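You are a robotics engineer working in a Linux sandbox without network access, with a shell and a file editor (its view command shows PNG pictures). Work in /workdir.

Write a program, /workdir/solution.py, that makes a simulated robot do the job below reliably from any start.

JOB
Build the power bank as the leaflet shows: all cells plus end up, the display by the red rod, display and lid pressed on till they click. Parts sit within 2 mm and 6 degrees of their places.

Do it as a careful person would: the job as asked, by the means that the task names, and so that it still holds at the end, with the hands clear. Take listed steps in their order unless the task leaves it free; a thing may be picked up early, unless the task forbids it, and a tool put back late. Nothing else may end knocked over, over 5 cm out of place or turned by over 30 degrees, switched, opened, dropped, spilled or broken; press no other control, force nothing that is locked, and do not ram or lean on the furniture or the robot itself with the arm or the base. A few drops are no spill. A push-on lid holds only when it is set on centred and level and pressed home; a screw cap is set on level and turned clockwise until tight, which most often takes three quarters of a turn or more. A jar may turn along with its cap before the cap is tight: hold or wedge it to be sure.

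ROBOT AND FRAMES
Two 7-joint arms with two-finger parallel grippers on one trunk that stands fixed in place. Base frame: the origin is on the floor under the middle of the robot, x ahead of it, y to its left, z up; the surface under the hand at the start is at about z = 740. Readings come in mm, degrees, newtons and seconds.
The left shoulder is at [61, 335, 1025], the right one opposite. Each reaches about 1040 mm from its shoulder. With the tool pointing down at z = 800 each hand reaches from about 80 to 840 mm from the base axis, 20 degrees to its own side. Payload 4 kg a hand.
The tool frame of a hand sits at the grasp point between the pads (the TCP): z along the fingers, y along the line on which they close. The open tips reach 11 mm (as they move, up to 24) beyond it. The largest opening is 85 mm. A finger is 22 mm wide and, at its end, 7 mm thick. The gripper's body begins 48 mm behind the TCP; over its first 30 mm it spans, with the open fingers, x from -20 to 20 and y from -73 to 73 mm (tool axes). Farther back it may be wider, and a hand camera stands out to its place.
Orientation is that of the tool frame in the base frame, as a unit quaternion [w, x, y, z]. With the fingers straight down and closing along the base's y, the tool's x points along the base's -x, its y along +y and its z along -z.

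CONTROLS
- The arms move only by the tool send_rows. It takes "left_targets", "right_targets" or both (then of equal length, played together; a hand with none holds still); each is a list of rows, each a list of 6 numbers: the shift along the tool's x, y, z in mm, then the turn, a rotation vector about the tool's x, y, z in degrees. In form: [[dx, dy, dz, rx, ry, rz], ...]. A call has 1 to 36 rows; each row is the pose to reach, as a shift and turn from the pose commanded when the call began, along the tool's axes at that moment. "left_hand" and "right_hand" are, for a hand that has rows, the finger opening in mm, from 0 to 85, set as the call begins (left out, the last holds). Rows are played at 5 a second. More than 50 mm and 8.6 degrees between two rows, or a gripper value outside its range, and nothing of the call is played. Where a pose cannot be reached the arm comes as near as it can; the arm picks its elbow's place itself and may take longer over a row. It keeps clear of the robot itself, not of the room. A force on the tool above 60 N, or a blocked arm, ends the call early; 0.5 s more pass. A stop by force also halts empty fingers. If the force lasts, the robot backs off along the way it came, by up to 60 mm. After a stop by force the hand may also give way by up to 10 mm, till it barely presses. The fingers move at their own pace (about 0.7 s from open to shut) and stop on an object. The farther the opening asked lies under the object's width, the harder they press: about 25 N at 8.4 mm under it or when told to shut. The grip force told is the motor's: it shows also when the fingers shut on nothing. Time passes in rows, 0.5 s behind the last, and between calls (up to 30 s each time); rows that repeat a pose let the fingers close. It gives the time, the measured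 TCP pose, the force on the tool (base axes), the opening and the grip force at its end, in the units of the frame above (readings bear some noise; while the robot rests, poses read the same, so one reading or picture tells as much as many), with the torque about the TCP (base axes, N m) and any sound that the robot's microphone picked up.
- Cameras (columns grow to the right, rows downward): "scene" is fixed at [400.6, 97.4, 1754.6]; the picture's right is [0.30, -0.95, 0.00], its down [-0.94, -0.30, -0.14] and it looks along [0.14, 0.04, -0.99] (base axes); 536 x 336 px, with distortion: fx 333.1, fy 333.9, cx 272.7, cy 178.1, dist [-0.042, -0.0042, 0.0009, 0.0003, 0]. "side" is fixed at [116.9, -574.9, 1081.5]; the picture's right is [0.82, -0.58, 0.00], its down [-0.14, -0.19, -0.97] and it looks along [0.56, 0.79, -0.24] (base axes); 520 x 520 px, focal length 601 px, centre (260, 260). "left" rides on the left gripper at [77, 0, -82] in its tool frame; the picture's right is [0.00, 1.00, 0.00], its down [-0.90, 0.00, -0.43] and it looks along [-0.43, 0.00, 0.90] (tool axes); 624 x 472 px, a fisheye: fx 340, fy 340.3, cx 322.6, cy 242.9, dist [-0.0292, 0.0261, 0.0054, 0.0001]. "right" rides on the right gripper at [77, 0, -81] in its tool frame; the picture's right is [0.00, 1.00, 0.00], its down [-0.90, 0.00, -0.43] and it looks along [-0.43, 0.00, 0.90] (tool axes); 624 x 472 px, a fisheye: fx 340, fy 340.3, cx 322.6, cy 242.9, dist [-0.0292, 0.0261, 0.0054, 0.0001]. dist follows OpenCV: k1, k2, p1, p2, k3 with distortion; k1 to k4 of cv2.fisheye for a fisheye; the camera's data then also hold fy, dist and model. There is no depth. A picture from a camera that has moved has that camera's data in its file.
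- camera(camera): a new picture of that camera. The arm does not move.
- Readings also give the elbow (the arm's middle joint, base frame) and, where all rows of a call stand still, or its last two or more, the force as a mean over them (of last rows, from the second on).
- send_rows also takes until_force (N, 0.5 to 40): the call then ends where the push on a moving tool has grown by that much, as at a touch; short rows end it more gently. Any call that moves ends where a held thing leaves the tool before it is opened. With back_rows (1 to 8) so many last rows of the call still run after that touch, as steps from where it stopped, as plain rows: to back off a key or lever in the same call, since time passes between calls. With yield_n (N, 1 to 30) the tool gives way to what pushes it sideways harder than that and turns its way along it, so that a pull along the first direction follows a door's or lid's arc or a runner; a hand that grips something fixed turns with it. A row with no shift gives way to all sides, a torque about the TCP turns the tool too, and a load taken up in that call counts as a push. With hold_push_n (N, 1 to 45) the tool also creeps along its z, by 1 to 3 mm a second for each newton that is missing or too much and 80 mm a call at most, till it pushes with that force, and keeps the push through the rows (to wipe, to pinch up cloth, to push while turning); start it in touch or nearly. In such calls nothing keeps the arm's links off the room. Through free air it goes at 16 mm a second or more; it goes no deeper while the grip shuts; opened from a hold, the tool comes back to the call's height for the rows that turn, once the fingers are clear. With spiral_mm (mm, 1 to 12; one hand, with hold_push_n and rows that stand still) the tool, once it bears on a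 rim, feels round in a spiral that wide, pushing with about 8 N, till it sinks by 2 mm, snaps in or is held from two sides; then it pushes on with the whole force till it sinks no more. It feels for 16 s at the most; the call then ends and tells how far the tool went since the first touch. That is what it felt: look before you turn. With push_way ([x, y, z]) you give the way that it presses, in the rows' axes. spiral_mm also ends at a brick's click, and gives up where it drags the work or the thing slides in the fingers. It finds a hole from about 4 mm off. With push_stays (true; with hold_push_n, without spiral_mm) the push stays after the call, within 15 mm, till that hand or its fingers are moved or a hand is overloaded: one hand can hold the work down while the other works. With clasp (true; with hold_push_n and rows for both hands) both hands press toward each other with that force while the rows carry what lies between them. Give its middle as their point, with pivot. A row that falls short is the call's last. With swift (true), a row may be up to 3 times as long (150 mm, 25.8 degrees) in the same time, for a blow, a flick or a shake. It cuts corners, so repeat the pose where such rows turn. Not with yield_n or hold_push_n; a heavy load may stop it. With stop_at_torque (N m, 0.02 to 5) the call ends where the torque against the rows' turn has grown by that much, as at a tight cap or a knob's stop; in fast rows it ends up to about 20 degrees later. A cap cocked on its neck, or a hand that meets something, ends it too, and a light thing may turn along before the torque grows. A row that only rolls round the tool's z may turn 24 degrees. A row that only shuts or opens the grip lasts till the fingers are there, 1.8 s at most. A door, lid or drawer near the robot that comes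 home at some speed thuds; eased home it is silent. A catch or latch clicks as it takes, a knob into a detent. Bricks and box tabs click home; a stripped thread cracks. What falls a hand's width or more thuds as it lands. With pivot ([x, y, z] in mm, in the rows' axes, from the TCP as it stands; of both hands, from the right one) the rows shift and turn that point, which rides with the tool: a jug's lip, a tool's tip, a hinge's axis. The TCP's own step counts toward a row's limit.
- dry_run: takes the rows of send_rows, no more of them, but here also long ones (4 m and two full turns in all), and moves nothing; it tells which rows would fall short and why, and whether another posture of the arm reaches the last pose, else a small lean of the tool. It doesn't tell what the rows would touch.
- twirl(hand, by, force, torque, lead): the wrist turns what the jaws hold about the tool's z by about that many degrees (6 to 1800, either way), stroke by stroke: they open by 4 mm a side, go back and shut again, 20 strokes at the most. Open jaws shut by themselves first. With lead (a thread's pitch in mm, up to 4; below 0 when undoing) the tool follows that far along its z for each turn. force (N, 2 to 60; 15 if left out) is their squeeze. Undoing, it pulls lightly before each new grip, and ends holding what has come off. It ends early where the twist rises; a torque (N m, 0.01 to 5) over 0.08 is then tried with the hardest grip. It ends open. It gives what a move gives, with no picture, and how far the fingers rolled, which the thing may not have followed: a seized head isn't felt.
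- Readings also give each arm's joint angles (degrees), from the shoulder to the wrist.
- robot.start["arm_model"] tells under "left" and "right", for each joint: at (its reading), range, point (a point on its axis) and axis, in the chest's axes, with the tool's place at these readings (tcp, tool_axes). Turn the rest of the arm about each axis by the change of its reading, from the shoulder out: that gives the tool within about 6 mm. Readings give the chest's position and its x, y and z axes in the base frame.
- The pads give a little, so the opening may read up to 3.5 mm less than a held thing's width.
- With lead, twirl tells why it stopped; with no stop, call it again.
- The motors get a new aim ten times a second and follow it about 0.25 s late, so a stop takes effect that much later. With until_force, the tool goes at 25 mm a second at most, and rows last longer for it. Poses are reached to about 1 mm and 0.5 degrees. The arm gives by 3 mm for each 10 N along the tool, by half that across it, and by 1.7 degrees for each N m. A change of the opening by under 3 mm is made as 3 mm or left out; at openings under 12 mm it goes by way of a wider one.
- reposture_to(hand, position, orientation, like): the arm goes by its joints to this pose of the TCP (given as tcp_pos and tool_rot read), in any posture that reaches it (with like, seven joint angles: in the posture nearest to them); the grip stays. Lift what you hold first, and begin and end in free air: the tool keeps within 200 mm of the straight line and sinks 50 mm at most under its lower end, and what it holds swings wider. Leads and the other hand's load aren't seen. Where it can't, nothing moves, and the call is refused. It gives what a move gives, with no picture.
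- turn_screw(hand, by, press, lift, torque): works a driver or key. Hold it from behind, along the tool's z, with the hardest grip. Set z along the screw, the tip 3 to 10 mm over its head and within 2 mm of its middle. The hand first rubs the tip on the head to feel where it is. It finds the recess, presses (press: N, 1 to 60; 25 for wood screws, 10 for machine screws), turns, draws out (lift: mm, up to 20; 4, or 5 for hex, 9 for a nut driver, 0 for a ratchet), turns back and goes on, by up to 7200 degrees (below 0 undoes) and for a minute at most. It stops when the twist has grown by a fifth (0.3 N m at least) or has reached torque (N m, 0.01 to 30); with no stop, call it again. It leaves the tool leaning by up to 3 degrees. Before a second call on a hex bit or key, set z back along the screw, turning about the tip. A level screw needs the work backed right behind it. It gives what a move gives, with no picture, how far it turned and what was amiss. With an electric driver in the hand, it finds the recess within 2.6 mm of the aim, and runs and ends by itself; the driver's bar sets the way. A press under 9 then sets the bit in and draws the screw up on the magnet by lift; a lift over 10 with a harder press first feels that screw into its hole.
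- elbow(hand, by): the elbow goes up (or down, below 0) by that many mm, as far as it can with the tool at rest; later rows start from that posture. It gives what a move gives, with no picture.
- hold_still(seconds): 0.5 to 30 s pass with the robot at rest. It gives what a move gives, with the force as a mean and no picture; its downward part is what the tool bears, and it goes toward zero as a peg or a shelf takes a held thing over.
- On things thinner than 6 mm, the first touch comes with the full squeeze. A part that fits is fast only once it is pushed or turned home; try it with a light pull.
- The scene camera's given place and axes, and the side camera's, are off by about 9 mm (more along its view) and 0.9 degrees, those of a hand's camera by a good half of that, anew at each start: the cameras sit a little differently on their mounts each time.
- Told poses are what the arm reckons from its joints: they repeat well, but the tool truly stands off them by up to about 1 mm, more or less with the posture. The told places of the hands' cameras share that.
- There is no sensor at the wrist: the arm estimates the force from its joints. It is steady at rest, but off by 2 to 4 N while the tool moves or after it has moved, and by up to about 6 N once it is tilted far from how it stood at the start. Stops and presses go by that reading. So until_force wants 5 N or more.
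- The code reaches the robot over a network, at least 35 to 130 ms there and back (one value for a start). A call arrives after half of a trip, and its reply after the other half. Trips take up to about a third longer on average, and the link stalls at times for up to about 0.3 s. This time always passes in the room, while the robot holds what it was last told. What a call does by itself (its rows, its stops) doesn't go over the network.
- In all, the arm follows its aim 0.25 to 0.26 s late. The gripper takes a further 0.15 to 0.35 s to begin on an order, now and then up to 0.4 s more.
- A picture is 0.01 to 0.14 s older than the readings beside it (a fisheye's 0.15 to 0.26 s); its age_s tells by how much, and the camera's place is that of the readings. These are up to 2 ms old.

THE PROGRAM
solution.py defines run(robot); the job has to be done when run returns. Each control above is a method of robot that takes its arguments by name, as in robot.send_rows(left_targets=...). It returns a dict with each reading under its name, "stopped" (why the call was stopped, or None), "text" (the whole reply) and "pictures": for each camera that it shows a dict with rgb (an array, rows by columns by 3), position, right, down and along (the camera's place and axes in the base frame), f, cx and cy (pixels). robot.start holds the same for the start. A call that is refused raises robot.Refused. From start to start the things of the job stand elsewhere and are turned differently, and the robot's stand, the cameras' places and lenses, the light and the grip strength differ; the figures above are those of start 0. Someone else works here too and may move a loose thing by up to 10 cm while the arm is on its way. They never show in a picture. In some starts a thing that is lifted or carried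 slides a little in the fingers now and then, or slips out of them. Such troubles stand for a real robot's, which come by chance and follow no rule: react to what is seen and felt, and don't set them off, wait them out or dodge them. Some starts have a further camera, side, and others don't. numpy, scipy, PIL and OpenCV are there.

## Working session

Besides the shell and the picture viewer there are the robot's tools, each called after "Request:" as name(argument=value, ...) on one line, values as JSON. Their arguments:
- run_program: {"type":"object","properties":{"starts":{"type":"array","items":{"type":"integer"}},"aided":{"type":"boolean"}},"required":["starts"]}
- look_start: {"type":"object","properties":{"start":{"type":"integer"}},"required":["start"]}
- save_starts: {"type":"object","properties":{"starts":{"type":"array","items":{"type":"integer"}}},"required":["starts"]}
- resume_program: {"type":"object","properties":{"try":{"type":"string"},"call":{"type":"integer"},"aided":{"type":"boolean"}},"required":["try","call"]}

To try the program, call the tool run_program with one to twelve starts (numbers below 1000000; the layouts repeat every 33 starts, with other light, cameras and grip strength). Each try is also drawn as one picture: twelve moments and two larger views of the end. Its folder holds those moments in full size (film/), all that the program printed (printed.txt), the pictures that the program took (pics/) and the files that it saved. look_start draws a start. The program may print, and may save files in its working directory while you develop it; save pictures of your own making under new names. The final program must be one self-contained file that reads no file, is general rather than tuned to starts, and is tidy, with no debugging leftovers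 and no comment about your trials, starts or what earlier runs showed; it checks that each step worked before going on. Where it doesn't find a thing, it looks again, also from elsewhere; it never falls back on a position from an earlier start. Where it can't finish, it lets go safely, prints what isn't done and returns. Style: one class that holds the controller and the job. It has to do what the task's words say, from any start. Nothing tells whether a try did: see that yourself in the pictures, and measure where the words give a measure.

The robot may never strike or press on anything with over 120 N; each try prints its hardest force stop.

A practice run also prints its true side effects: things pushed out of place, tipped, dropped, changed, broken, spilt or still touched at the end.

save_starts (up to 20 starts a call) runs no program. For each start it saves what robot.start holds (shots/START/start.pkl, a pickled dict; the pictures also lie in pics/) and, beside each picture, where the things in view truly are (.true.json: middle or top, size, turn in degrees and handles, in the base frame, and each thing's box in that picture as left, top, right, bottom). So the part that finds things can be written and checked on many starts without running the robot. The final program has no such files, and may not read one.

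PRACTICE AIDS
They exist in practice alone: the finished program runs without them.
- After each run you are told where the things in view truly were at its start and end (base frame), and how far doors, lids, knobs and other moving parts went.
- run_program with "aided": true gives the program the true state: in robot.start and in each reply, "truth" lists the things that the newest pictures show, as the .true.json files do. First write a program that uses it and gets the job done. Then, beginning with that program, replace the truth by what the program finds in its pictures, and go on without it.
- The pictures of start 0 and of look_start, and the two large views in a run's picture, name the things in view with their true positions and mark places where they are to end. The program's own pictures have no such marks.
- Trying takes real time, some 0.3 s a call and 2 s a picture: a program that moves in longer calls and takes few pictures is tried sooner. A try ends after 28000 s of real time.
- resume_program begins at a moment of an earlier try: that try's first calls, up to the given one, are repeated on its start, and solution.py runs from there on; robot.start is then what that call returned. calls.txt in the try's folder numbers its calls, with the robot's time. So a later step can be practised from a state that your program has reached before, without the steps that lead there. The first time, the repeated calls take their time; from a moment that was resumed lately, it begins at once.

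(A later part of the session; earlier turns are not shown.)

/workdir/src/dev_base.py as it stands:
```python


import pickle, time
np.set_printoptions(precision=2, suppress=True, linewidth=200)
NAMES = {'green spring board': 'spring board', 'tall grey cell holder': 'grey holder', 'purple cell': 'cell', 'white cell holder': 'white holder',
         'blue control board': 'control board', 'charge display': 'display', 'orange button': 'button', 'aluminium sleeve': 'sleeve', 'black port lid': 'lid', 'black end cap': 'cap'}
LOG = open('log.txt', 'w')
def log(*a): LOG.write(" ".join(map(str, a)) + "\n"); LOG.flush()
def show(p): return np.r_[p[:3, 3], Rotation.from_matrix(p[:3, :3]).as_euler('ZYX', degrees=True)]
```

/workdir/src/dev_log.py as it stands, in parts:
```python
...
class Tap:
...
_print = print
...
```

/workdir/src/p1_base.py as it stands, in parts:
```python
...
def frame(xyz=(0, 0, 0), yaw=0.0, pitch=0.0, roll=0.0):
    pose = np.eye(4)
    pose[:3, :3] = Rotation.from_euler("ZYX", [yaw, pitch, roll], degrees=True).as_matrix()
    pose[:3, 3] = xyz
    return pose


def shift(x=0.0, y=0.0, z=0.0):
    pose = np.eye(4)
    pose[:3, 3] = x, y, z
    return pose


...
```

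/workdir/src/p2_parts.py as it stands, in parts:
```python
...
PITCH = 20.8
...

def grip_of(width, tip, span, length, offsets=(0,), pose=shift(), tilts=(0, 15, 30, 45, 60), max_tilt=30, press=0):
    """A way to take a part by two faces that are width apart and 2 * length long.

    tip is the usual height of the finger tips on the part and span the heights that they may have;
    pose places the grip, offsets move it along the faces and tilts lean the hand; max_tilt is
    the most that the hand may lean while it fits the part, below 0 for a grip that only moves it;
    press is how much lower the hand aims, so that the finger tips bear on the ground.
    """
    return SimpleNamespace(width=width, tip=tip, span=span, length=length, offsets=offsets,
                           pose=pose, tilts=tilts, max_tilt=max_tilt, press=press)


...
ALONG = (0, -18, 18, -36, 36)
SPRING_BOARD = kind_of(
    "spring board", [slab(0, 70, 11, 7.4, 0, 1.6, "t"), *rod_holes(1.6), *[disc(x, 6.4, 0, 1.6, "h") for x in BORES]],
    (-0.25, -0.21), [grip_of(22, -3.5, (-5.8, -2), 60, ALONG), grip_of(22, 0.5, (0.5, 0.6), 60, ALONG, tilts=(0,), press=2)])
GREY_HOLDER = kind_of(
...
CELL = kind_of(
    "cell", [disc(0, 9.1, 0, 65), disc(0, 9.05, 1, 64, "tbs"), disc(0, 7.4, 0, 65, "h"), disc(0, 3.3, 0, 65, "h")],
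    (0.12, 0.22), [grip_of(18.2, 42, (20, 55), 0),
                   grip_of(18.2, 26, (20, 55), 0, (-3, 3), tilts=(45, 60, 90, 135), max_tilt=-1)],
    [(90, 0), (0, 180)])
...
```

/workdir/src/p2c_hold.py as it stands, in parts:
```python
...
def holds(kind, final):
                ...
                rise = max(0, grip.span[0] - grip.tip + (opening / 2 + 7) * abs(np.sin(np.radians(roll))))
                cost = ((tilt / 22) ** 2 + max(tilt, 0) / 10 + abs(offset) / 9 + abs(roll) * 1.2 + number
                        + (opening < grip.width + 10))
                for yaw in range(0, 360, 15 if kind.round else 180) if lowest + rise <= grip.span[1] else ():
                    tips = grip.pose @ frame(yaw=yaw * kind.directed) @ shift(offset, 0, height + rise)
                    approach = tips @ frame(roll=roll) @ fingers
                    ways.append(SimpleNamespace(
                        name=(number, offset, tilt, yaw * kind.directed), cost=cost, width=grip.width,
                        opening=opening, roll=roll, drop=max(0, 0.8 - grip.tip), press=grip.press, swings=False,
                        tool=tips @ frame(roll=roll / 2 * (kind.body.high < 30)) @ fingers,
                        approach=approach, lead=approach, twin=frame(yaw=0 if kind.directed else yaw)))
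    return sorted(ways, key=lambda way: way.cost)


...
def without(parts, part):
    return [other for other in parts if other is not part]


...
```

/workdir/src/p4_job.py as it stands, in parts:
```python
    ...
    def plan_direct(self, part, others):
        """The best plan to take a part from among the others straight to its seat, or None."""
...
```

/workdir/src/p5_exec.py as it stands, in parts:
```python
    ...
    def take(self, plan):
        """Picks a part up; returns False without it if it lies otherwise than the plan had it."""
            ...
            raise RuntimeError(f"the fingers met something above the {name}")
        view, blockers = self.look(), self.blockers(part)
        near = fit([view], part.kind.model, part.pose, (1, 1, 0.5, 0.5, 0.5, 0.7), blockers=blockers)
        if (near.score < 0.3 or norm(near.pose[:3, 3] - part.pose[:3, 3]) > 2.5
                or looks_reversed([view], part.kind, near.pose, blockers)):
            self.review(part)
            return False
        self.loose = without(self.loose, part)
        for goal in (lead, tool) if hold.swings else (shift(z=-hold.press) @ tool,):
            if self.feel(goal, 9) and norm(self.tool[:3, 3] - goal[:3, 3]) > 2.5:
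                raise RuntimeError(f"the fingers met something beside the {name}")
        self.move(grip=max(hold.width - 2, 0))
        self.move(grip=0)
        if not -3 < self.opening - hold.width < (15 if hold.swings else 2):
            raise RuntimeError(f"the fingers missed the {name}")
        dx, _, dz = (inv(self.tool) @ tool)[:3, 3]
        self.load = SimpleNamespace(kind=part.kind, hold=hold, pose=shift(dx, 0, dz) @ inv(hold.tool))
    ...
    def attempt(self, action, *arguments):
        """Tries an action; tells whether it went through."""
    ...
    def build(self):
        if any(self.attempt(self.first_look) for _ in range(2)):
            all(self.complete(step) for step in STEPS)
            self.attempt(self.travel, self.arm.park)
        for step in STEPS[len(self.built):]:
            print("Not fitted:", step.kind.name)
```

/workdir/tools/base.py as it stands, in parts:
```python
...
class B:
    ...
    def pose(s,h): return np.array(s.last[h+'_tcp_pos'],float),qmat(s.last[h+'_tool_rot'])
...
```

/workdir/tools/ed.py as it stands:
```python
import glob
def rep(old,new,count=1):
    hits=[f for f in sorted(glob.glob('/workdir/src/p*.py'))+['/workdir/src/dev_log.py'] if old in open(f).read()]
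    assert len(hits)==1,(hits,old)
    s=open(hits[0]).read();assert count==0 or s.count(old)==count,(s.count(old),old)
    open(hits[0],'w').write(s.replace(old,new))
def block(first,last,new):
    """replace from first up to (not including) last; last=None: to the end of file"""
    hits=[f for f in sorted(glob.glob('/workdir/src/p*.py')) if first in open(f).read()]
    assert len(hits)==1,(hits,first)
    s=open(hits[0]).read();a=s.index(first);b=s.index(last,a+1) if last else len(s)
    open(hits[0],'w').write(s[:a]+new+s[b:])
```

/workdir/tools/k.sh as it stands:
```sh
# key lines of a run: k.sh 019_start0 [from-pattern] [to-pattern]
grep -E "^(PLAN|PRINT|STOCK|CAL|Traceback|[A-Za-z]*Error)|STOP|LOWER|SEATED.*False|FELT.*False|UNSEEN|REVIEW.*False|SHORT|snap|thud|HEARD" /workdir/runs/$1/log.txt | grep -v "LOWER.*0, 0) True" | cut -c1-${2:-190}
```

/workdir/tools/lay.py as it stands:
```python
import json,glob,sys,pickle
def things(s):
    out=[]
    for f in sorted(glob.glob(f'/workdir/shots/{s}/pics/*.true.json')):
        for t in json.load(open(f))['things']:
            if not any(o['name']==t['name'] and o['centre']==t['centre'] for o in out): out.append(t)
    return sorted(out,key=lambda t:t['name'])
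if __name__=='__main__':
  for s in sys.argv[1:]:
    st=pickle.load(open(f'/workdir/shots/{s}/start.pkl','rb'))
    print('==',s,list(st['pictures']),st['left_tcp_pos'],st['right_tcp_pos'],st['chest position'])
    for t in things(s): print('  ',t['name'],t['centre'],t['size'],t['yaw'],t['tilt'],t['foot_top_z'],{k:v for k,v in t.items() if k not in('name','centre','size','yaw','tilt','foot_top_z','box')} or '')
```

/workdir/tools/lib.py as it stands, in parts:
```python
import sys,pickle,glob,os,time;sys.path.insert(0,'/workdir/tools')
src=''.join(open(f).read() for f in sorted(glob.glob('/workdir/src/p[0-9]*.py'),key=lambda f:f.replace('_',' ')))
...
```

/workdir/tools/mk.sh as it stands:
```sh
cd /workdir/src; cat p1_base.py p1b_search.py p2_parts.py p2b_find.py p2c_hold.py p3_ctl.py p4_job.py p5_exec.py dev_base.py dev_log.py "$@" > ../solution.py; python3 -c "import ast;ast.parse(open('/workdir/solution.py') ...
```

```bash
cd /workdir; grep -h "DROP\|PRINT\|Error" runs/028*/log.txt | sed 's/array//g' | cut -c1-200; python3 tools/lay.py 0 | grep "job board"
```

```text
DROP 22 spring board [ 90. 100.] [   4. -100.] [('spring board', ([101., 178.,  -9.]), 180, [746.0, 751.0])]
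DROP 22 grey holder [  0. 100.] [-23.  97.] [('grey holder', ([16., 63., -1.]), 180, [746.0, 764.0])]
DROP skip white holder
DROP 22 control board [-90. 100.] [ 87. -49.] [('control board', ([-143.,  127.,   -3.]), 0, [746.0, 759.0])]
DROP 22 display [  0. 135.] [-39.  92.] [('display', ([25., 89., -7.]), 180, [746.0, 754.0])]
DROP skip button
DROP 22 lid [-90. 100.] [ 34. -94.] [('lid', ([-115.,  172.,   -1.]), 24, [745.0, 765.0])]
DROP 22 cell [-260.   30.] [ 28. -96.] [('cell', ([-316.,  192.,   -1.]), 90, [743.0, 767.0])]
DROP 22 cell [-260.   30.] [-73. -68.] [('cell', ([-255.,   68.,   -1.]), 90, [742.0, 768.0]), ('cell', ([-317.,  191.,   -1.]), 90, [744.0, 766.0])]
DROP 22 sleeve [-90. 100.] [ 96. -29.] [('sleeve', ([-109.,   96.,    5.]), 91, [746.0, 777.0])]
DROP 22 spring board [  0. -72.] [-100.    1.] [('spring board', ([ 59., -71.,  -8.]), 0, [746.0, 751.0])]
DROP 22 grey holder [-260.   65.] [-62.  79.] [('grey holder', ([-221.,   16.,   11.]), 0, [758.0, 776.0])]
DROP skip white holder
DROP 22 control board [  0. 100.] [ 94. -34.] [('control board', ([-67., 120.,  -3.]), 0, [746.0, 759.0])]
DROP 22 display [ 90. 100.] [-100.    2.] [('display', ([150., 100.,  -6.]), 0, [746.0, 754.0])]
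DROP 22 button [ 90. 135.] [48. 88.] [('button', ([61., 76., -5.]), 0, [746.0, 757.0])]
DROP 22 lid [-260.  -72.] [ -10. -100.] [('lid', ([-256.,  -29.,   -6.]), 180, [746.0, 755.0])]
DROP 22 cell [-90. -72.] [ 47. -88.] [('cell', ([-117.,  -17.,   22.]), 0, [746.0, 811.0])]
DROP 22 cell [-90. -72.] [-89. -45.] [('cell', ([-68., -60.,  22.]), 0, [746.0, 811.0])]
DROP 22 sleeve [-260.  135.] [-15. -99.] [('sleeve', ([-239.,  256.,   32.]), 35, [739.0, 836.0])]
DROP 22 spring board [  0. -72.] [ 83. -56.] [('spring board', ([-55., -29.,  -1.]), 121, [744.0, 766.0])]
DROP 22 grey holder [-260.  135.] [86. 50.] [('grey holder', ([-314.,  102.,   -1.]), 0, [746.0, 764.0])]
DROP 22 white holder [-180.   65.] [ 43. -90.] [('white holder', ([-214.,  132.,   -4.]), 0, [746.0, 758.0])]
DROP 22 control board [ 90. 100.] [ 39. -92.] [('control board', ([ 56., 145.,  -3.]), 122, [740.0, 765.0])]
DROP 22 display [-180.  -72.] [-55.  84.] [('display', ([-156., -119.,  -12.]), 0, [740.0, 748.0])]
DROP 22 button [  0. 100.] [93. 37.] [('button', ([-62.,  75.,  -5.]), 0, [746.0, 757.0])]
DROP 22 lid [-260.  -30.] [-56. -83.] [('lid', ([-228.,   21.,   -6.]), 0, [746.0, 755.0])]
DROP 22 cell [  0. 100.] [-31. -95.] [('cell', ([-39., 149.,  -1.]), 90, [745.0, 765.0])]
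DROP 22 cell [-260.  -72.] [-97.  24.] [('cell', ([-39., 149.,  -1.]), 90, [745.0, 765.0])]
DROP 22 sleeve [  0. -72.] [-100.   -8.] [('sleeve', ([ 58., -34.,  33.]), 40, [746.0, 832.0])]
   green job board [625.0, 130.0, 759.0] [680.0, 320.0, 38.0] -90.0 0 [740.0, 778.0] 
```

```bash
cd /workdir; cat > src/dev_hook.py <<'E'
_cr = cell_reversed
LIE = [True]
def cell_reversed(views, pose, blockers):
    r = _cr(views, pose, blockers)
    if abs(pose[2, 2]) < .5 and LIE[0]:
        return _cr(views, pose @ frame((0, 0, 65), roll=180), blockers)
    if pose[2, 2] < -.5 or (r and pose[2, 2] > .5 and HOOK.stood): LIE[0] = False
    return r
class HOOK(Dev):
    stood = False
    def set_down(s, goal, moved):
        super().set_down(goal, moved); HOOK.stood |= moved.kind is CELL and moved.rest.upright
    def first_look(s):
        super().first_look()
        p = [p for p in s.loose if p.kind is SPRING_BOARD][0]
        plan = s.plan_direct(p, without(s.loose, p))
        if plan and s.take(plan): s.attempt(s.free_hand)
def run(robot):
    try: HOOK(Tap(robot)).build()
    except Exception:
        import traceback; log(traceback.format_exc()); _print(traceback.format_exc().splitlines()[-1][:150])
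E
bash tools/mk.sh dev_hook.py
```

```text
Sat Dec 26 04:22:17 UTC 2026
```

Request:
run_program(starts=[8,32,1,103], aided=true)

```text
start 8: the program ran to its end; ended at 488 s after 222 calls; force stops 0; side effects: none; picture: runs/029_start8/film.png
truly, at the start (base frame, mm): green spring board middle [680.0, -85.0, 755.0], turned -90.0 degrees; tall grey cell holder middle [600.0, 421.0, 755.0], turned 118.0 degrees; purple cell middle [527.0, 15.0, 778.0], turned 160.0 degrees; purple cell middle [510.0, -85.0, 778.0], turned -90.0 degrees; purple cell middle [546.0, -208.0, 778.0], turned -8.0 degrees; purple cell middle [565.0, -30.0, 778.0], turned -90.0 degrees; purple cell middle [565.0, -85.0, 778.0], turned -90.0 degrees; purple cell middle [565.0, -140.0, 778.0], turned -90.0 degrees; white cell holder middle [729.0, 411.0, 752.0], turned -52.0 degrees; blue control board middle [789.0, -191.0, 752.0], turned 156.0 degrees; orange button middle [630.0, 82.0, 751.0], turned -175.0 degrees; aluminium sleeve middle [408.0, 410.0, 754.0], turned 92.0 degrees; charge display middle [733.0, -115.0, 750.0], turned -90.0 degrees; black port lid middle [517.0, 345.0, 750.0], turned -90.0 degrees; black end cap middle [570.0, 130.0, 795.0], turned -90.0 degrees; green job board middle [625.0, 130.0, 759.0], turned -90.0 degrees
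truly, at the end (base frame, mm): green spring board middle [498.0, 131.0, 748.0], turned -90.0 degrees; tall grey cell holder middle [600.0, 421.0, 755.0], turned 118.0 degrees; purple cell middle [527.0, 15.0, 778.0], turned 160.0 degrees; purple cell middle [510.0, -85.0, 778.0], turned -90.0 degrees; purple cell middle [546.0, -208.0, 778.0], turned -8.0 degrees; purple cell middle [565.0, -30.0, 778.0], turned -90.0 degrees; purple cell middle [565.0, -85.0, 778.0], turned -90.0 degrees; purple cell middle [565.0, -140.0, 778.0], turned -90.0 degrees; white cell holder middle [729.0, 411.0, 752.0], turned -52.0 degrees; blue control board middle [789.0, -191.0, 752.0], turned 156.0 degrees; orange button middle [630.0, 82.0, 751.0], turned -175.0 degrees; aluminium sleeve middle [408.0, 410.0, 754.0], turned 92.0 degrees; charge display middle [733.0, -115.0, 750.0], turned -90.0 degrees; black port lid middle [517.0, 345.0, 750.0], turned -90.0 degrees; white usb lead middle [487.0, 603.0, 742.0]; white wide usb plug middle [466.0, 698.0, 744.0], turned 0.0 degrees

start 32: the program ran to its end; ended at 411 s after 195 calls; force stops 0; side effects: none; picture: runs/029_start32/film.png
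truly, at the start (base frame, mm): green spring board middle [680.0, 15.0, 755.0], turned -90.0 degrees; tall grey cell holder middle [737.0, 436.0, 755.0], turned -101.0 degrees; purple cell middle [416.0, 104.0, 749.0], turned 89.0 degrees; purple cell middle [429.0, -48.0, 772.0], turned -107.0 degrees; purple cell middle [510.0, -40.0, 778.0], turned -90.0 degrees; purple cell middle [565.0, 70.0, 778.0], turned -90.0 degrees; purple cell middle [565.0, 15.0, 778.0], turned -90.0 degrees; purple cell middle [565.0, -40.0, 778.0], turned -90.0 degrees; white cell holder middle [641.0, 317.0, 752.0], turned -71.0 degrees; blue control board middle [670.0, 144.0, 753.0], turned -156.0 degrees; orange button middle [718.0, -121.0, 746.0], turned 4.0 degrees; aluminium sleeve middle [679.0, 548.0, 790.0], turned -176.0 degrees; charge display middle [733.0, -15.0, 750.0], turned -90.0 degrees; black port lid middle [465.0, 528.0, 751.0], turned -48.0 degrees; black end cap middle [570.0, 230.0, 795.0], turned -90.0 degrees; green job board middle [625.0, 230.0, 759.0], turned -90.0 degrees
truly, at the end (base frame, mm): green spring board middle [541.0, 411.0, 748.0], turned 45.0 degrees; tall grey cell holder middle [737.0, 436.0, 755.0], turned -101.0 degrees; purple cell middle [416.0, 104.0, 749.0], turned 89.0 degrees; purple cell middle [429.0, -48.0, 772.0], turned -107.0 degrees; purple cell middle [510.0, -40.0, 778.0], turned -90.0 degrees; purple cell middle [565.0, 70.0, 778.0], turned -90.0 degrees; purple cell middle [565.0, 15.0, 778.0], turned -90.0 degrees; purple cell middle [565.0, -40.0, 778.0], turned -90.0 degrees; white cell holder middle [641.0, 317.0, 752.0], turned -71.0 degrees; blue control board middle [670.0, 144.0, 753.0], turned -156.0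 degrees; orange button middle [718.0, -121.0, 746.0], turned 4.0 degrees; aluminium sleeve middle [679.0, 548.0, 790.0], turned -176.0 degrees; charge display middle [733.0, -15.0, 750.0], turned -90.0 degrees; black port lid middle [465.0, 528.0, 751.0], turned -48.0 degrees; black end cap middle [570.0, 230.0, 795.0], turned -90.0 degrees; white usb lead middle [487.0, 703.0, 742.0]

start 1: the program ran to its end; ended at 577 s after 267 calls; force stops 0; side effects: none; picture: runs/029_start1/film.png
truly, at the start (base frame, mm): green spring board middle [680.0, -85.0, 755.0], turned -90.0 degrees; tall grey cell holder middle [654.0, 309.0, 755.0], turned -79.0 degrees; purple cell middle [478.0, -34.0, 778.0], turned 93.0 degrees; purple cell middle [485.0, -79.0, 778.0], turned 47.0 degrees; purple cell middle [532.0, -243.0, 749.0], turned 1.0 degrees; purple cell middle [565.0, -30.0, 778.0], turned -90.0 degrees; purple cell middle [565.0, -85.0, 778.0], turned -90.0 degrees; purple cell middle [565.0, -140.0, 778.0], turned -90.0 degrees; white cell holder middle [580.0, 345.0, 752.0], turned -90.0 degrees; blue control board middle [671.0, 162.0, 753.0], turned 5.0 degrees; orange button middle [703.0, 90.0, 751.0], turned 136.0 degrees; aluminium sleeve middle [710.0, 345.0, 790.0], turned -90.0 degrees; charge display middle [770.0, -139.0, 750.0], turned 42.0 degrees; black port lid middle [476.0, 350.0, 750.0], turned 140.0 degrees; black end cap middle [570.0, 130.0, 795.0], turned -90.0 degrees; green job board middle [625.0, 130.0, 759.0], turned -90.0 degrees
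truly, at the end (base frame, mm): green spring board middle [497.0, 129.0, 748.0], turned -90.0 degrees; tall grey cell holder middle [654.0, 309.0, 755.0], turned -79.0 degrees; purple cell middle [478.0, -34.0, 778.0], turned 93.0 degrees; purple cell middle [485.0, -79.0, 778.0], turned 47.0 degrees; purple cell middle [532.0, -243.0, 749.0], turned 1.0 degrees; purple cell middle [565.0, -30.0, 778.0], turned -90.0 degrees; purple cell middle [565.0, -85.0, 778.0], turned -90.0 degrees; purple cell middle [565.0, -140.0, 778.0], turned -90.0 degrees; white cell holder middle [580.0, 345.0, 752.0], turned -90.0 degrees; blue control board middle [671.0, 162.0, 753.0], turned 5.0 degrees; orange button middle [703.0, 90.0, 751.0], turned 136.0 degrees; aluminium sleeve middle [710.0, 345.0, 790.0], turned -90.0 degrees; charge display middle [770.0, -139.0, 750.0], turned 42.0 degrees; black port lid middle [476.0, 350.0, 750.0], turned 140.0 degrees; white usb lead middle [487.0, 603.0, 742.0]; white wide usb plug middle [466.0, 697.0, 744.0], turned 0.0 degrees

start 103: the program ran to its end; ended at 419 s after 204 calls; force stops 0; side effects: none; picture: runs/029_start103/film.png
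truly, at the start (base frame, mm): green spring board middle [680.0, 15.0, 755.0], turned -90.0 degrees; tall grey cell holder middle [640.0, 445.0, 755.0], turned -90.0 degrees; purple cell middle [430.0, 61.0, 749.0], turned 92.0 degrees; purple cell middle [533.0, 32.0, 778.0], turned -6.0 degrees; purple cell middle [541.0, -93.0, 778.0], turned -104.0 degrees; purple cell middle [565.0, 70.0, 778.0], turned -90.0 degrees; purple cell middle [565.0, 15.0, 778.0], turned -90.0 degrees; purple cell middle [565.0, -40.0, 778.0], turned -90.0 degrees; white cell holder middle [580.0, 445.0, 752.0], turned -90.0 degrees; blue control board middle [701.0, 195.0, 753.0], turned 87.0 degrees; orange button middle [640.0, 210.0, 751.0], turned -103.0 degrees; aluminium sleeve middle [729.0, 430.0, 790.0], turned 116.0 degrees; charge display middle [733.0, -15.0, 750.0], turned -90.0 degrees; black port lid middle [475.0, 510.0, 750.0], turned -21.0 degrees; black end cap middle [570.0, 230.0, 795.0], turned -90.0 degrees; green job board middle [625.0, 230.0, 759.0], turned -90.0 degrees
truly, at the end (base frame, mm): green spring board middle [499.0, 231.0, 748.0], turned -90.0 degrees; tall grey cell holder middle [640.0, 445.0, 755.0], turned -90.0 degrees; purple cell middle [430.0, 61.0, 749.0], turned 92.0 degrees; purple cell middle [533.0, 32.0, 778.0], turned -6.0 degrees; purple cell middle [541.0, -93.0, 778.0], turned -104.0 degrees; purple cell middle [565.0, 70.0, 778.0], turned -90.0 degrees; purple cell middle [565.0, 15.0, 778.0], turned -90.0 degrees; purple cell middle [565.0, -40.0, 778.0], turned -90.0 degrees; white cell holder middle [580.0, 445.0, 752.0], turned -90.0 degrees; blue control board middle [701.0, 195.0, 753.0], turned 87.0 degrees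; orange button middle [640.0, 210.0, 751.0], turned -103.0 degrees; aluminium sleeve middle [729.0, 430.0, 790.0], turned 116.0 degrees; charge display middle [733.0, -15.0, 750.0], turned -90.0 degrees; black port lid middle [475.0, 510.0, 750.0], turned -21.0 degrees; black end cap middle [570.0, 230.0, 795.0], turned -90.0 degrees; white usb lead middle [487.0, 703.0, 742.0]
```

```bash
cd /workdir; for s in 32 103; do bash tools/k.sh 029_start$s 170| head -20; done; grep -A32 "^PLAN 0" runs/029_start103/log.txt | head -60 | cut -c1-190
```

```text
CAL left [569.7  230.67 756.28 -89.96   0.     0.  ] [ 2.4  -5.78 -0.36  0.71  0.12  0.26]
CAL right [569.82 230.18 756.34 -90.05   0.     0.  ] [-1.9   3.   -1.18 -0.4   0.11  0.32]
STOCK 45s
PLAN 0 spring board call 86 ('spring board', 'left', (1, 0, 0, 0), 0, 'cost 1.0', 'direct') 0s
PRINT Setback: the fingers missed the spring board
STOCK 39s
PLAN 0 spring board call 124 ('spring board', 'left', (1, -18, 0, 0), 0, 'cost 3.5', 'direct') 0s
PRINT Setback: the fingers missed the spring board
STOCK 41s
PLAN 0 spring board call 163 None 2s
PRINT Setback: there is no way to take the spring board
STOCK 48s
PLAN 0 spring board call 191 None 2s
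PRINT Setback: there is no way to take the spring board
PRINT Not fitted: spring board
PRINT Not fitted: grey holder
PRINT Not fitted: cell
PRINT Not fitted: cell
PRINT Not fitted: cell
PRINT Not fitted: cell
CAL left [569.98 230.72 756.02 -90.03   0.     0.  ] [ 2.14 -2.98  6.61 -0.46  0.02 -0.04]
CAL right [569.67 230.33 756.24 -89.84   0.     0.  ] [ 1.08 -1.63 -3.72 -0.65  0.23  0.08]
STOCK 44s
  mv l call 82 t 158 [  -0.14  -71.98   13.98 -179.97] e [ 0.13  0.09 -2.24] 6 STOP  F [-0.5, -0.6, 0.5] o 21.9  load [ -0.   -71.9   -4.95  -0.02  -0.34   0.02]
PLAN 0 spring board call 85 ('spring board', 'left', (1, 0, 0, 0), 0, 'cost 1.0', 'direct') 0s
PRINT Setback: the fingers missed the spring board
STOCK 39s
PLAN 0 spring board call 123 None 2s
PRINT Setback: there is no way to take the spring board
STOCK 43s
PLAN 0 spring board call 151 ('spring board', 'left', (1, 0, 0, 0), 0, 'cost 1.0', 'direct') 0s
PRINT Setback: the fingers missed the spring board
STOCK 47s
PLAN 0 spring board call 189 ('spring board', 'left', (1, 0, 0, 0), 0, 'cost 1.5', 'direct') 0s
PRINT Setback: the fingers missed the spring board
PRINT Not fitted: spring board
PRINT Not fitted: grey holder
PRINT Not fitted: cell
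PRINT Not fitted: cell
PRINT Not fitted: cell
PLAN 0 spring board call 85 ('spring board', 'left', (1, 0, 0, 0), 0, 'cost 1.0', 'direct') 0s
  view 23 t 165
      T spring board [  0.76 -71.98  -8.02] 0.0 0
    fit spring board sc 0.78 n 454 pose [ -0.18 -72.25 -10.4   -0.14  -0.05   0.03] d [-0.18 -0.25  0.1   0.03 -0.05 -0.14]
  REVIEW spring board True [ -0.18 -72.25 -10.4   -0.14  -0.05   0.03] sc 0.78 st 0.00
  mv l call 89 t 167 [ -0.04 -72.38 134.08 179.71] e [-0.16 -0.11  0.15]    F [-1.6, -0.5, -2.2] o 36.3  load None
  mv l call 90 t 172 [  0.36 -72.78  24.88 179.71] e [-0.56 -0.51  0.61] 9   F [-0.6, -1.3, -1.1] o 36.3  load None
  view 24 t 173
    fit spring board sc 0.76 n 454 pose [ -0.   -72.28 -10.14  -0.16  -0.03   0.03] d [ 0.18 -0.03  0.26 -0.01  0.02 -0.02]
  mv l call 93 t 174 [  0.36 -72.38  12.58 179.71] e [-0.56 -0.11 -0.23] 9   F [-1.5, -1.8, 0.7] o 36.3  load None
  mv l call 94 t 176 [  0.16 -71.68  14.98 179.71] e [-0.36  0.59 -2.63]    F [0.6, -2.0, 5.3] o 19.5  load None
  mv l call 95 t 178 [  0.36 -72.58  15.88 179.71] e [-0.57 -0.31 -3.53]    F [-2.7, -0.6, 7.2] o 12.3  load None
PRINT Setback: the fingers missed the spring board
  mv l call 96 t 179 [  0.36 -72.68  15.78 179.71] e [-0.57 -0.41 -3.43]    F [-1.2, -1.3, -0.7] o 21.9  load None
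  view 25 t 187
  view 26 t 190
  view 27 t 194
  view 28 t 197
  mv r call 112 t 203 [139.16  80.34 194.86 125.85] e [-0.93 -0.03  2.02]    F [-0.3, -1.5, -1.1] o 85.2  load None
  view 29 t 204
  view 30 t 207
  view 31 t 211
  view 32 t 214
STOCK 39s
    sleeve True [-200.26  158.46  -10.87   25.55    0.06   -0.17] sc 0.73 st 0.00 m 1.53
    grey holder True [-215.17   69.63  -10.5     0.05   -0.06    0.02] sc 0.83 st 0.02 m 1.46
    white holder True [-214.99    9.62  -10.34    0.08   -0.07   -0.32] sc 0.77 st 0.02 m 1.44
    control board True [ 35.15 130.79 -11.2  176.5    0.16  -0.02] sc 0.76 st 0.02 m 1.44
    lid True [-280.15  -95.47  -10.89   68.75    0.01   -0.36] sc 0.72 st 0.00 m 1.38
    cell True [269.85  -5.64 -10.67  -0.     0.03  -0.04] sc 0.60 st 0.05 m 1.22
    cell True [322.89 -29.52 -10.44  -0.    -0.03  -0.05] sc 0.63 st 0.04 m 1.22
    cell True [198.13 -37.47 -10.72  -0.    -0.03  -0.03] sc 0.54 st 0.05 m 1.20
    cell True [159.99  -5.47 -10.75  -0.    -0.03  -0.23] sc 0.50 st 0.05 m 1.15
--
PLAN 0 spring board call 123 None 2s
PRINT Setback: there is no way to take the spring board
  mv r call 124 t 245 [125.06 -98.52 204.66 136.77] e [0.29 0.14 0.08]    F [1.1, 0.7, 0.2] o 85.2  load None
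  mv r call 126 t 247 [124.86 -98.82 254.06 136.77] e [ 0.28 -0.31  0.46]    F [-1.1, -0.9, 0.2] o 85.2  load None
  view 33 t 250
  view 34 t 253
  view 35 t 257
  view 36 t 260
  view 37 t 268
  view 38 t 271
  view 39 t 274
  view 40 t 277
STOCK 43s
    sleeve True [-200.18  158.72  -11.22   25.57   -0.     -0.03] sc 0.78 st 0.00 m 1.58
    grey holder True [-215.15   69.81  -10.27    0.06   -0.05   -0.14] sc 0.89 st 0.03 m 1.52
    control board True [ 35.18 130.83 -10.99 176.53   0.21   0.04] sc 0.80 st 0.02 m 1.48
    white holder True [-214.92    9.8   -10.48    0.05   -0.06   -0.17] sc 0.77 st 0.02 m 1.45
    lid True [-280.1   -95.21  -11.03   68.69   -0.05   -0.55] sc 0.73 st 0.01 m 1.39
    cell True [269.7   -5.75 -10.62  -0.     0.07  -0.19] sc 0.61 st 0.04 m 1.24
    cell True [322.85 -29.86 -10.57  -0.    -0.02  -0.32] sc 0.64 st 0.04 m 1.24
    cell True [160.    -5.71 -10.92  -0.    -0.05  -0.34] sc 0.54 st 0.05 m 1.20
    cell True [198.07 -37.56 -10.71  -0.    -0.11  -0.08] sc 0.55 st 0.05 m 1.20
    cell True [215.21  -5.59 -10.79   0.    -0.15  -0.26] sc 0.47 st 0.05 m 1.14
    button True [ 20.53  69.57 -10.58  -0.     0.01  -0.03] sc 0.52 st 0.01 m 1.07
    display True [244.86 162.74 -10.53   0.31   0.02  -0.02] sc 0.56 st 0.02 m 0.91
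    spring board True [  0.18 -72.37 -10.65  -0.35  -0.06   0.06] sc 0.68 st 0.12 m 0.67
```

```bash
cd /workdir; cat > /tmp/e3.py <<'E'
import sys; sys.path.insert(0,'/workdir/tools')
from ed import *
rep('(shift(z=-hold.press) @ tool,)','(tool,)')
rep(' press=grip.press,','')
rep(', max_tilt=30, press=0):',', max_tilt=30):')
rep('''below 0 for a grip that only moves it;
    press is how much lower the hand aims, so that the finger tips bear on the ground.
''','''below 0 for a grip that only moves it.
''')
rep(', press=press)',')')
rep(''', grip_of(22, 0.5, (0.5, 0.6), 60, ALONG, tilts=(0,), press=2)])''',''',
                     grip_of(12.6, 1.8, (1.8, 2), 60, (0, -PITCH, PITCH), tilts=(0,))])''')
E
python3 /tmp/e3.py; bash tools/mk.sh dev_hook.py
```

```text
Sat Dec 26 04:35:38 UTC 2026
```

Request:
run_program(starts=[8,32,1,103], aided=true)

```text
start 8: the program ran to its end; ended at 923 s after 542 calls; force stops 0; side effects: none; picture: runs/030_start8/film.png
truly, at the start (base frame, mm): green spring board middle [680.0, -85.0, 755.0], turned -90.0 degrees; tall grey cell holder middle [600.0, 421.0, 755.0], turned 118.0 degrees; purple cell middle [527.0, 15.0, 778.0], turned 160.0 degrees; purple cell middle [510.0, -85.0, 778.0], turned -90.0 degrees; purple cell middle [546.0, -208.0, 778.0], turned -8.0 degrees; purple cell middle [565.0, -30.0, 778.0], turned -90.0 degrees; purple cell middle [565.0, -85.0, 778.0], turned -90.0 degrees; purple cell middle [565.0, -140.0, 778.0], turned -90.0 degrees; white cell holder middle [729.0, 411.0, 752.0], turned -52.0 degrees; blue control board middle [789.0, -191.0, 752.0], turned 156.0 degrees; orange button middle [630.0, 82.0, 751.0], turned -175.0 degrees; aluminium sleeve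 middle [408.0, 410.0, 754.0], turned 92.0 degrees; charge display middle [733.0, -115.0, 750.0], turned -90.0 degrees; black port lid middle [517.0, 345.0, 750.0], turned -90.0 degrees; black end cap middle [570.0, 130.0, 795.0], turned -90.0 degrees; green job board middle [625.0, 130.0, 759.0], turned -90.0 degrees
truly, at the end (base frame, mm): green spring board middle [570.0, 131.0, 763.0], turned -90.0 degrees; tall grey cell holder middle [570.0, 131.0, 771.0], turned 90.0 degrees; purple cell middle [570.0, 161.0, 798.0], turned -125.0 degrees; purple cell middle [570.0, 141.0, 798.0], turned 60.0 degrees; purple cell middle [570.0, 79.0, 798.0], turned 142.0 degrees; purple cell middle [570.0, 99.0, 798.0], turned 99.0 degrees; purple cell middle [570.0, 182.0, 798.0], turned 57.0 degrees; purple cell middle [570.0, 120.0, 798.0], turned 60.0 degrees; white cell holder middle [570.0, 131.0, 827.0], turned -90.0 degrees; blue control board middle [571.0, 131.0, 839.0], turned -90.0 degrees; orange button middle [571.0, 118.0, 844.0], turned -85.0 degrees; aluminium sleeve middle [570.0, 131.0, 801.0], turned -90.0 degrees; charge display middle [571.0, 89.0, 842.0], turned -90.0 degrees; black port lid middle [570.0, 131.0, 845.0], turned -90.0 degrees; white usb lead middle [487.0, 603.0, 742.0]; white wide usb plug middle [466.0, 698.0, 744.0], turned 0.0 degrees

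start 32: the program ran to its end; ended at 1037 s after 602 calls; force stops 0; side effects: none; picture: runs/030_start32/film.png
truly, at the start (base frame, mm): green spring board middle [680.0, 15.0, 755.0], turned -90.0 degrees; tall grey cell holder middle [737.0, 436.0, 755.0], turned -101.0 degrees; purple cell middle [416.0, 104.0, 749.0], turned 89.0 degrees; purple cell middle [429.0, -48.0, 772.0], turned -107.0 degrees; purple cell middle [510.0, -40.0, 778.0], turned -90.0 degrees; purple cell middle [565.0, 70.0, 778.0], turned -90.0 degrees; purple cell middle [565.0, 15.0, 778.0], turned -90.0 degrees; purple cell middle [565.0, -40.0, 778.0], turned -90.0 degrees; white cell holder middle [641.0, 317.0, 752.0], turned -71.0 degrees; blue control board middle [670.0, 144.0, 753.0], turned -156.0 degrees; orange button middle [718.0, -121.0, 746.0], turned 4.0 degrees; aluminium sleeve middle [679.0, 548.0, 790.0], turned -176.0 degrees; charge display middle [733.0, -15.0, 750.0], turned -90.0 degrees; black port lid middle [465.0, 528.0, 751.0], turned -48.0 degrees; black end cap middle [570.0, 230.0, 795.0], turned -90.0 degrees; green job board middle [625.0, 230.0, 759.0], turned -90.0 degrees
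truly, at the end (base frame, mm): green spring board middle [570.0, 230.0, 763.0], turned -90.0 degrees; tall grey cell holder middle [570.0, 230.0, 771.0], turned 90.0 degrees; purple cell middle [570.0, 178.0, 798.0], turned 117.0 degrees; purple cell middle [569.0, 240.0, 798.0], turned 43.0 degrees; purple cell middle [569.0, 199.0, 798.0], turned 60.0 degrees; purple cell middle [569.0, 261.0, 798.0], turned 60.0 degrees; purple cell middle [569.0, 282.0, 798.0], turned 60.0 degrees; purple cell middle [569.0, 219.0, 798.0], turned 60.0 degrees; white cell holder middle [570.0, 230.0, 827.0], turned 90.0 degrees; blue control board middle [570.0, 230.0, 839.0], turned -90.0 degrees; orange button middle [570.0, 218.0, 844.0], turned -104.0 degrees; aluminium sleeve middle [570.0, 230.0, 801.0], turned -90.0 degrees; charge display middle [570.0, 188.0, 842.0], turned -90.0 degrees; black port lid middle [570.0, 230.0, 845.0], turned -90.0 degrees; black end cap middle [570.0, 230.0, 795.0], turned -90.0 degrees; white usb lead middle [487.0, 703.0, 742.0]
solution.py:1293: UserWarning: Gimbal lock detected. Setting third angle to zero since it is not possible to uniquely determine all angles.
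  plan = self.choose(step)

start 1: the program ran to its end; ended at 1005 s after 544 calls; force stops 0; side effects: none; picture: runs/030_start1/film.png
truly, at the start (base frame, mm): green spring board middle [680.0, -85.0, 755.0], turned -90.0 degrees; tall grey cell holder middle [654.0, 309.0, 755.0], turned -79.0 degrees; purple cell middle [478.0, -34.0, 778.0], turned 93.0 degrees; purple cell middle [485.0, -79.0, 778.0], turned 47.0 degrees; purple cell middle [532.0, -243.0, 749.0], turned 1.0 degrees; purple cell middle [565.0, -30.0, 778.0], turned -90.0 degrees; purple cell middle [565.0, -85.0, 778.0], turned -90.0 degrees; purple cell middle [565.0, -140.0, 778.0], turned -90.0 degrees; white cell holder middle [580.0, 345.0, 752.0], turned -90.0 degrees; blue control board middle [671.0, 162.0, 753.0], turned 5.0 degrees; orange button middle [703.0, 90.0, 751.0], turned 136.0 degrees; aluminium sleeve middle [710.0, 345.0, 790.0], turned -90.0 degrees; charge display middle [770.0, -139.0, 750.0], turned 42.0 degrees; black port lid middle [476.0, 350.0, 750.0], turned 140.0 degrees; black end cap middle [570.0, 130.0, 795.0], turned -90.0 degrees; green job board middle [625.0, 130.0, 759.0], turned -90.0 degrees
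truly, at the end (base frame, mm): green spring board middle [570.0, 130.0, 763.0], turned -90.0 degrees; tall grey cell holder middle [570.0, 130.0, 771.0], turned 90.0 degrees; purple cell middle [570.0, 182.0, 798.0], turned -117.0 degrees; purple cell middle [569.0, 120.0, 798.0], turned -169.0 degrees; purple cell middle [570.0, 78.0, 798.0], turned 93.0 degrees; purple cell middle [570.0, 161.0, 798.0], turned 58.0 degrees; purple cell middle [570.0, 99.0, 798.0], turned 58.0 degrees; purple cell middle [570.0, 141.0, 798.0], turned 60.0 degrees; white cell holder middle [570.0, 130.0, 827.0], turned -90.0 degrees; blue control board middle [657.0, 160.0, 758.0], turned 6.0 degrees; orange button middle [703.0, 90.0, 751.0], turned 136.0 degrees; aluminium sleeve middle [706.0, 390.0, 790.0], turned -45.0 degrees; charge display middle [770.0, -139.0, 750.0], turned 42.0 degrees; black port lid middle [476.0, 350.0, 750.0], turned 140.0 degrees; white usb lead middle [487.0, 603.0, 742.0]; white wide usb plug middle [466.0, 697.0, 744.0], turned 0.0 degrees
solution.py:1293: UserWarning: Gimbal lock detected. Setting third angle to zero since it is not possible to uniquely determine all angles.
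  plan = self.choose(step)

start 103: the program ran to its end; ended at 910 s after 464 calls; force stops 0; side effects: none; picture: runs/030_start103/film.png
truly, at the start (base frame, mm): green spring board middle [680.0, 15.0, 755.0], turned -90.0 degrees; tall grey cell holder middle [640.0, 445.0, 755.0], turned -90.0 degrees; purple cell middle [430.0, 61.0, 749.0], turned 92.0 degrees; purple cell middle [533.0, 32.0, 778.0], turned -6.0 degrees; purple cell middle [541.0, -93.0, 778.0], turned -104.0 degrees; purple cell middle [565.0, 70.0, 778.0], turned -90.0 degrees; purple cell middle [565.0, 15.0, 778.0], turned -90.0 degrees; purple cell middle [565.0, -40.0, 778.0], turned -90.0 degrees; white cell holder middle [580.0, 445.0, 752.0], turned -90.0 degrees; blue control board middle [701.0, 195.0, 753.0], turned 87.0 degrees; orange button middle [640.0, 210.0, 751.0], turned -103.0 degrees; aluminium sleeve middle [729.0, 430.0, 790.0], turned 116.0 degrees; charge display middle [733.0, -15.0, 750.0], turned -90.0 degrees; black port lid middle [475.0, 510.0, 750.0], turned -21.0 degrees; black end cap middle [570.0, 230.0, 795.0], turned -90.0 degrees; green job board middle [625.0, 230.0, 759.0], turned -90.0 degrees
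truly, at the end (base frame, mm): green spring board middle [570.0, 230.0, 763.0], turned -90.0 degrees; tall grey cell holder middle [570.0, 230.0, 772.0], turned -90.0 degrees; purple cell middle [570.0, 200.0, 798.0], turned -33.0 degrees; purple cell middle [570.0, 262.0, 798.0], turned 145.0 degrees; purple cell middle [570.0, 220.0, 798.0], turned 46.0 degrees; purple cell middle [570.0, 282.0, 798.0], turned -15.0 degrees; purple cell middle [570.0, 241.0, 798.0], turned 58.0 degrees; purple cell middle [531.0, -6.0, 755.0], turned -89.0 degrees; white cell holder middle [580.0, 445.0, 752.0], turned -90.0 degrees; blue control board middle [701.0, 195.0, 753.0], turned 87.0 degrees; orange button middle [640.0, 210.0, 751.0], turned -103.0 degrees; aluminium sleeve middle [729.0, 430.0, 790.0], turned 116.0 degrees; charge display middle [733.0, -15.0, 750.0], turned -90.0 degrees; black port lid middle [475.0, 510.0, 750.0], turned -21.0 degrees; black end cap middle [570.0, 230.0, 795.0], turned -90.0 degrees; white usb lead middle [487.0, 703.0, 742.0]
solution.py:1293: UserWarning: Gimbal lock detected. Setting third angle to zero since it is not possible to uniquely determine all angles.
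  plan = self.choose(step)
```

```bash
cd /workdir; for s in 8 32; do echo == $s; bash tools/k.sh 030_start$s 190| grep -v "^CAL\|cost 0.[05]', 'direct"; done
```

```text
== 8
STOCK 49s
PLAN 0 spring board call 84 ('spring board', 'right', (1, 0, 0, 0), 0, 'cost 1.0', 'direct') 0s
  mv l call 197 t 344 [ 11.07 -46.45 175.25 160.57] e [-21.56   6.24 -16.43]  STOP stopped in row 20 (left hand): the held thing left the tool; the commanded pose is now the measured one F [
PRINT Setback: the cell slipped out of the fingers
STOCK 27s
PLAN 9 control board call 353 ('control board', 'right', (0, 0, -30, 0), 0, 'cost 4.1', 'direct') 0s
  mv r call 402 t 690 [ 41.55   0.38 114.33 179.98] e [  0.45   0.38 -28.81] 13 STOP  F [-1.1, 0.4, 1.3] o 0.0  load None
  mv r call 403 t 694 [ 41.25   0.58 114.23 179.89] e [  0.75   0.58 -28.71] 17 STOP  F [-0.6, -0.1, 3.0] o 0.0  load None
  mv r call 404 t 699 [ 41.45   0.08 113.43 179.65] e [  0.55   0.08 -27.91] 21 STOP  F [-2.4, -0.2, 2.8] o 0.0 snap load None
PLAN 12 sleeve call 429 ('sleeve', 'left', (50, 0, 0), 0, 'cost 22.0', ('detour', array([  0. , 100. , -10.5,   0. ,   0. ,   0. ]))) 1s
  mv l call 448 t 778 [  -1.34  114.83  151.15 -179.81] e [ -0.1    0.66 -47.77] 9 STOP  F [0.8, 0.3, 2.7] o 0.0  load None
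PRINT Setback: the sleeve slipped out of the fingers
STOCK 8s
  mv l call 496 t 852 [  -0.52    0.63  162.15 -179.73] e [ -0.46  -0.29 -76.28] 6 STOP  F [-0.2, 0.2, 2.0] o 28.8  load [-0.34  1.03 74.62  0.15  0.12  0.29]
  mv l call 499 t 855 [  -0.52    0.63  162.15 -179.73] e [ -0.05  -0.01 -78.29] 8 STOP  F [-0.7, -0.4, 1.4] o 28.8  load [-0.11  0.79 74.13  0.13 -0.11  0.1 ]
  LOWER sleeve (np.float64(1.0), 0, 0) False
  mv l call 508 t 872 [   0.38    0.83   93.05 -179.89] e [-0.77  0.29 -6.62] 6 STOP  F [0.1, 0.7, 2.7] o 28.8  load [ 0.51  0.53  5.14 -0.02  0.02 -0.19]
  mv l call 535 t 908 [ -0.02  -0.27 110.65 179.95] e [ 0.14 -0.56 -0.11]    F [2.2, -0.1, 0.3] o 39.2 snap load None
== 32
STOCK 50s
PLAN 0 spring board call 86 ('spring board', 'left', (1, 0, 0, 0), 0, 'cost 1.0', 'direct') 0s
  mv l call 131 t 250 [  0.26  -0.33  34.66 179.95] e [-0.32 -0.07 -1.73] 6 STOP  F [-0.4, 0.7, 2.3] o 23.9  load [ 0.2  -0.23  6.1  -0.24  0.15  0.2 ]
PLAN 7 cell call 262 ('cell', 'left', (0, 0, -60, 0), 0, 'cost 16.7', ('detour', array([-180. ,  -72. ,  -10.5,    0. ,    0. ,    0. ]))) 1s
PLAN 7 cell call 288 ('cell', 'left', (1, 3, -135, 0), 0, 'cost 69.6', ('detour', array([ 32.5, -72. ,  -1.4,  -0. , -90. ,   0. ]))) 15s
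PLAN 7 cell call 312 ('cell', 'left', (1, 3, -60, 0), 0, 'cost 18.5', ('detour', array([-180. ,  -72. ,  -10.5,  180. ,    0. ,    0. ]))) 2s
PLAN 8 white holder call 361 ('white holder', 'left', (0, 18, -15, 0), 0, 'cost 3.0', 'direct') 0s
  mv l call 380 t 674 [  23.76   -0.11   93.66 -179.79] e [ 0.83 -0.16 -1.91] 6 STOP  F [-1.3, 2.1, 1.1] o 23.9  load [-0.29 -0.06 64.69 -0.02  0.14  0.13]
PLAN 10 display call 410 ('display', 'right', (0, 0, -15, 0), 0, 'cost 1.5', 'direct') 0s
  mv r call 435 t 754 [  41.56    1.05  114.89 -179.76] e [  1.91   2.47 -29.22] 13 STOP  F [-3.9, -0.3, 0.5] o 0.0  load None
  mv r call 436 t 759 [  41.26    0.75  113.49 -179.95] e [  2.14   2.11 -27.83] 17 STOP  F [-1.3, 1.7, 2.8] o 0.0 snap load None
PLAN 11 button call 437 ('button', 'right', (1, -2.5, 45, 0), 0, 'cost 24.0', ('detour', array([  0. , 100. ,  -6.2, 180. ,   0. ,   0. ]))) 2s
STOCK 1s
  REVIEW button False [  1.4  100.32 -10.5   -0.     0.    -0.02] sc 0.75 st 0.01
PLAN 11 button call 470 None 1s
PRINT Setback: there is no way to take the button
STOCK 16s
  mv l call 542 t 944 [  0.16   0.47 109.66 179.71] e [  0.43   0.16 -24.16] 6 STOP  F [1.0, 0.6, -0.4] o 28.9  load [ 0.05  0.36 22.47 -0.4  -0.11 -0.06]
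  mv l call 545 t 947 [  0.26   0.57 109.66 179.71] e [  0.04   0.32 -26.87] 8 STOP  F [1.4, 0.7, 1.0] o 28.9  load [ 0.04  0.52 22.69 -0.45  0.1  -0.06]
  LOWER sleeve (np.float64(1.0), 0, 0) False
  mv l call 554 t 960 [   0.66    0.17  161.46 -179.32] e [  0.2    0.48 -75.99] 6 STOP  F [0.0, 1.5, 0.3] o 28.9  load [ 0.33  0.16 74.4   0.55  0.03  0.02]
  mv l call 557 t 963 [   0.16    0.27  160.36 -179.48] e [  0.38   0.66 -77.24] 8 STOP  F [0.7, 1.2, -1.1] o 28.9  load [ 0.24  0.16 73.15  0.35 -0.12 -0.08]
  LOWER sleeve (np.float64(-1.0), 0, 0) False
  mv l call 566 t 975 [   2.16   -0.42  159.36 -179.48] e [  0.08  -0.15 -73.95] 6 STOP  F [0.7, 1.1, -0.8] o 28.9  load [ 1.05 -0.21 72.33  0.35  0.53  0.14]
  LOWER sleeve (np.float64(-1.0), 1.2, 0) True
PLAN 13 lid call 575 ('lid', 'left', (0, 0, 0, 0), 0, 'cost 0.1', 'direct') 0s
  mv l call 600 t 1032 [ -7.34   1.07 116.46   0.19] e [ -0.34  -1.07 -29.24] 13 STOP  F [1.5, -0.4, 2.2] o 0.0 snap load None
```

```bash
cd /workdir; for s in 1 103; do echo == $s; bash tools/k.sh 030_start$s 190| grep -v "^CAL\|cost 0.[05]', 'direct\|Not fitted"; done
```

```text
== 1
STOCK 49s
PLAN 0 spring board call 84 ('spring board', 'right', (1, 0, 0, 0), 0, 'cost 1.0', 'direct') 0s
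PLAN 1 grey holder call 108 ('sleeve', 'left', (0, 0, 0, 0), 0, 'cost 8.5', ('detour', array([-260. ,  135. ,  -10.5,   45. ,    0. ,    0. ]))) 4s
  mv l call 277 t 492 [  31.82    0.07   76.79 -179.76] e [-0.05 -0.02 -3.46] 6 STOP  F [1.2, -0.3, 2.6] o 18.0  load [31.27  0.27 10.53  0.24  0.01  0.26]
PLAN 7 cell call 283 ('cell', 'right', (0, 0, -45, 0), 0, 'cost 16.7', ('detour', array([-180. ,  100. ,  -10.5,  -45. ,    0. ,    0. ]))) 2s
PLAN 7 cell call 287 ('cell', 'right', (0, 0, -60, 0), 0, 'cost 16.7', ('detour', array([  0. , -72. , -10.5,   0. ,   0. ,   0. ]))) 2s
PLAN 7 cell call 313 ('cell', 'right', (1, 3, -135, 0), 0, 'cost 75.2', ('detour', array([ 32.5, -72. ,  -1.4,  -0. , -90. ,   0. ]))) 7s
PLAN 7 cell call 337 ('cell', 'left', (1, 3, -60, 0), 0, 'cost 19.0', ('detour', array([  0. , -72. , -10.5, 180. ,   0. ,   0. ]))) 1s
  mv l call 425 t 771 [-30.15  62.9  138.69  78.91] e [  3.21 -24.58 -17.58]  STOP stopped in row 6 (left hand): the held thing left the tool; the commanded pose is now the measured one F [1
PRINT Setback: the control board slipped out of the fingers
STOCK 25s
  mv l call 462 t 849 [-25.73  52.41  23.49  95.78] e [ 0.36 -0.21 -5.72] 9 STOP  F [-0.3, 1.6, 3.3] o 21.1  load None
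PRINT Setback: the fingers met something beside the control board
STOCK 22s
PRINT Setback: the fingers missed the control board
STOCK 20s
PRINT Setback: the fingers missed the control board
== 103
STOCK 50s
PLAN 0 spring board call 85 ('spring board', 'left', (1, 0, 0, 0), 0, 'cost 1.0', 'direct') 0s
PLAN 1 grey holder call 109 ('grey holder', 'left', (0, 18, -15, 0), 0, 'cost 3.4', 'direct') 0s
  mv l call 127 t 226 [ 23.95  -0.14  37.29 179.88] e [ 0.38  0.14 -2.05] 6 STOP  F [0.2, -0.9, 1.0] o 24.0  load [-0.06 -0.15  6.44 -0.11 -0.03  0.04]
  mv l call 247 t 406 [194.14 -20.11 176.49  77.69] e [-163.34   32.33  -16.56]  STOP stopped in row 10 (left hand): the held thing left the tool; the commanded pose is now the measured one 
PRINT Setback: the cell slipped out of the fingers
STOCK 29s
PLAN 6 cell call 275 ('cell', 'right', (0, 0, -60, 0), 0, 'cost 17.2', ('detour', array([-90. , 100. , -10.5,   0. ,   0. ,   0. ]))) 6s
PLAN 6 cell call 302 ('cell', 'left', (1, 3, -60, 0), 0, 'cost 25.0', ('detour', array([-180. ,  -72. ,  -10.5,  180. ,    0. ,    0. ]))) 30s
PLAN 6 cell call 305 ('cell', 'left', (1, 3, -135, 0), 0, 'cost 67.7', ('detour', array([-212.5,  -72. ,   -1.4,  180. ,  -90. ,    0. ]))) 29s
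PLAN 6 cell call 328 ('cell', 'left', (0, 0, -60, 0), 0, 'cost 16.7', ('detour', array([-90. , 100. , -10.5,   0. ,   0. ,   0. ]))) 8s
PLAN 7 cell call 376 None 8s
PRINT Setback: there is no way to take the cell
STOCK 29s
PLAN 7 cell call 404 None 7s
PRINT Setback: there is no way to take the cell
STOCK 39s
PLAN 7 cell call 432 None 3s
PRINT Setback: there is no way to take the cell
STOCK 35s
PLAN 7 cell call 460 None 6s
PRINT Setback: there is no way to take the cell
```

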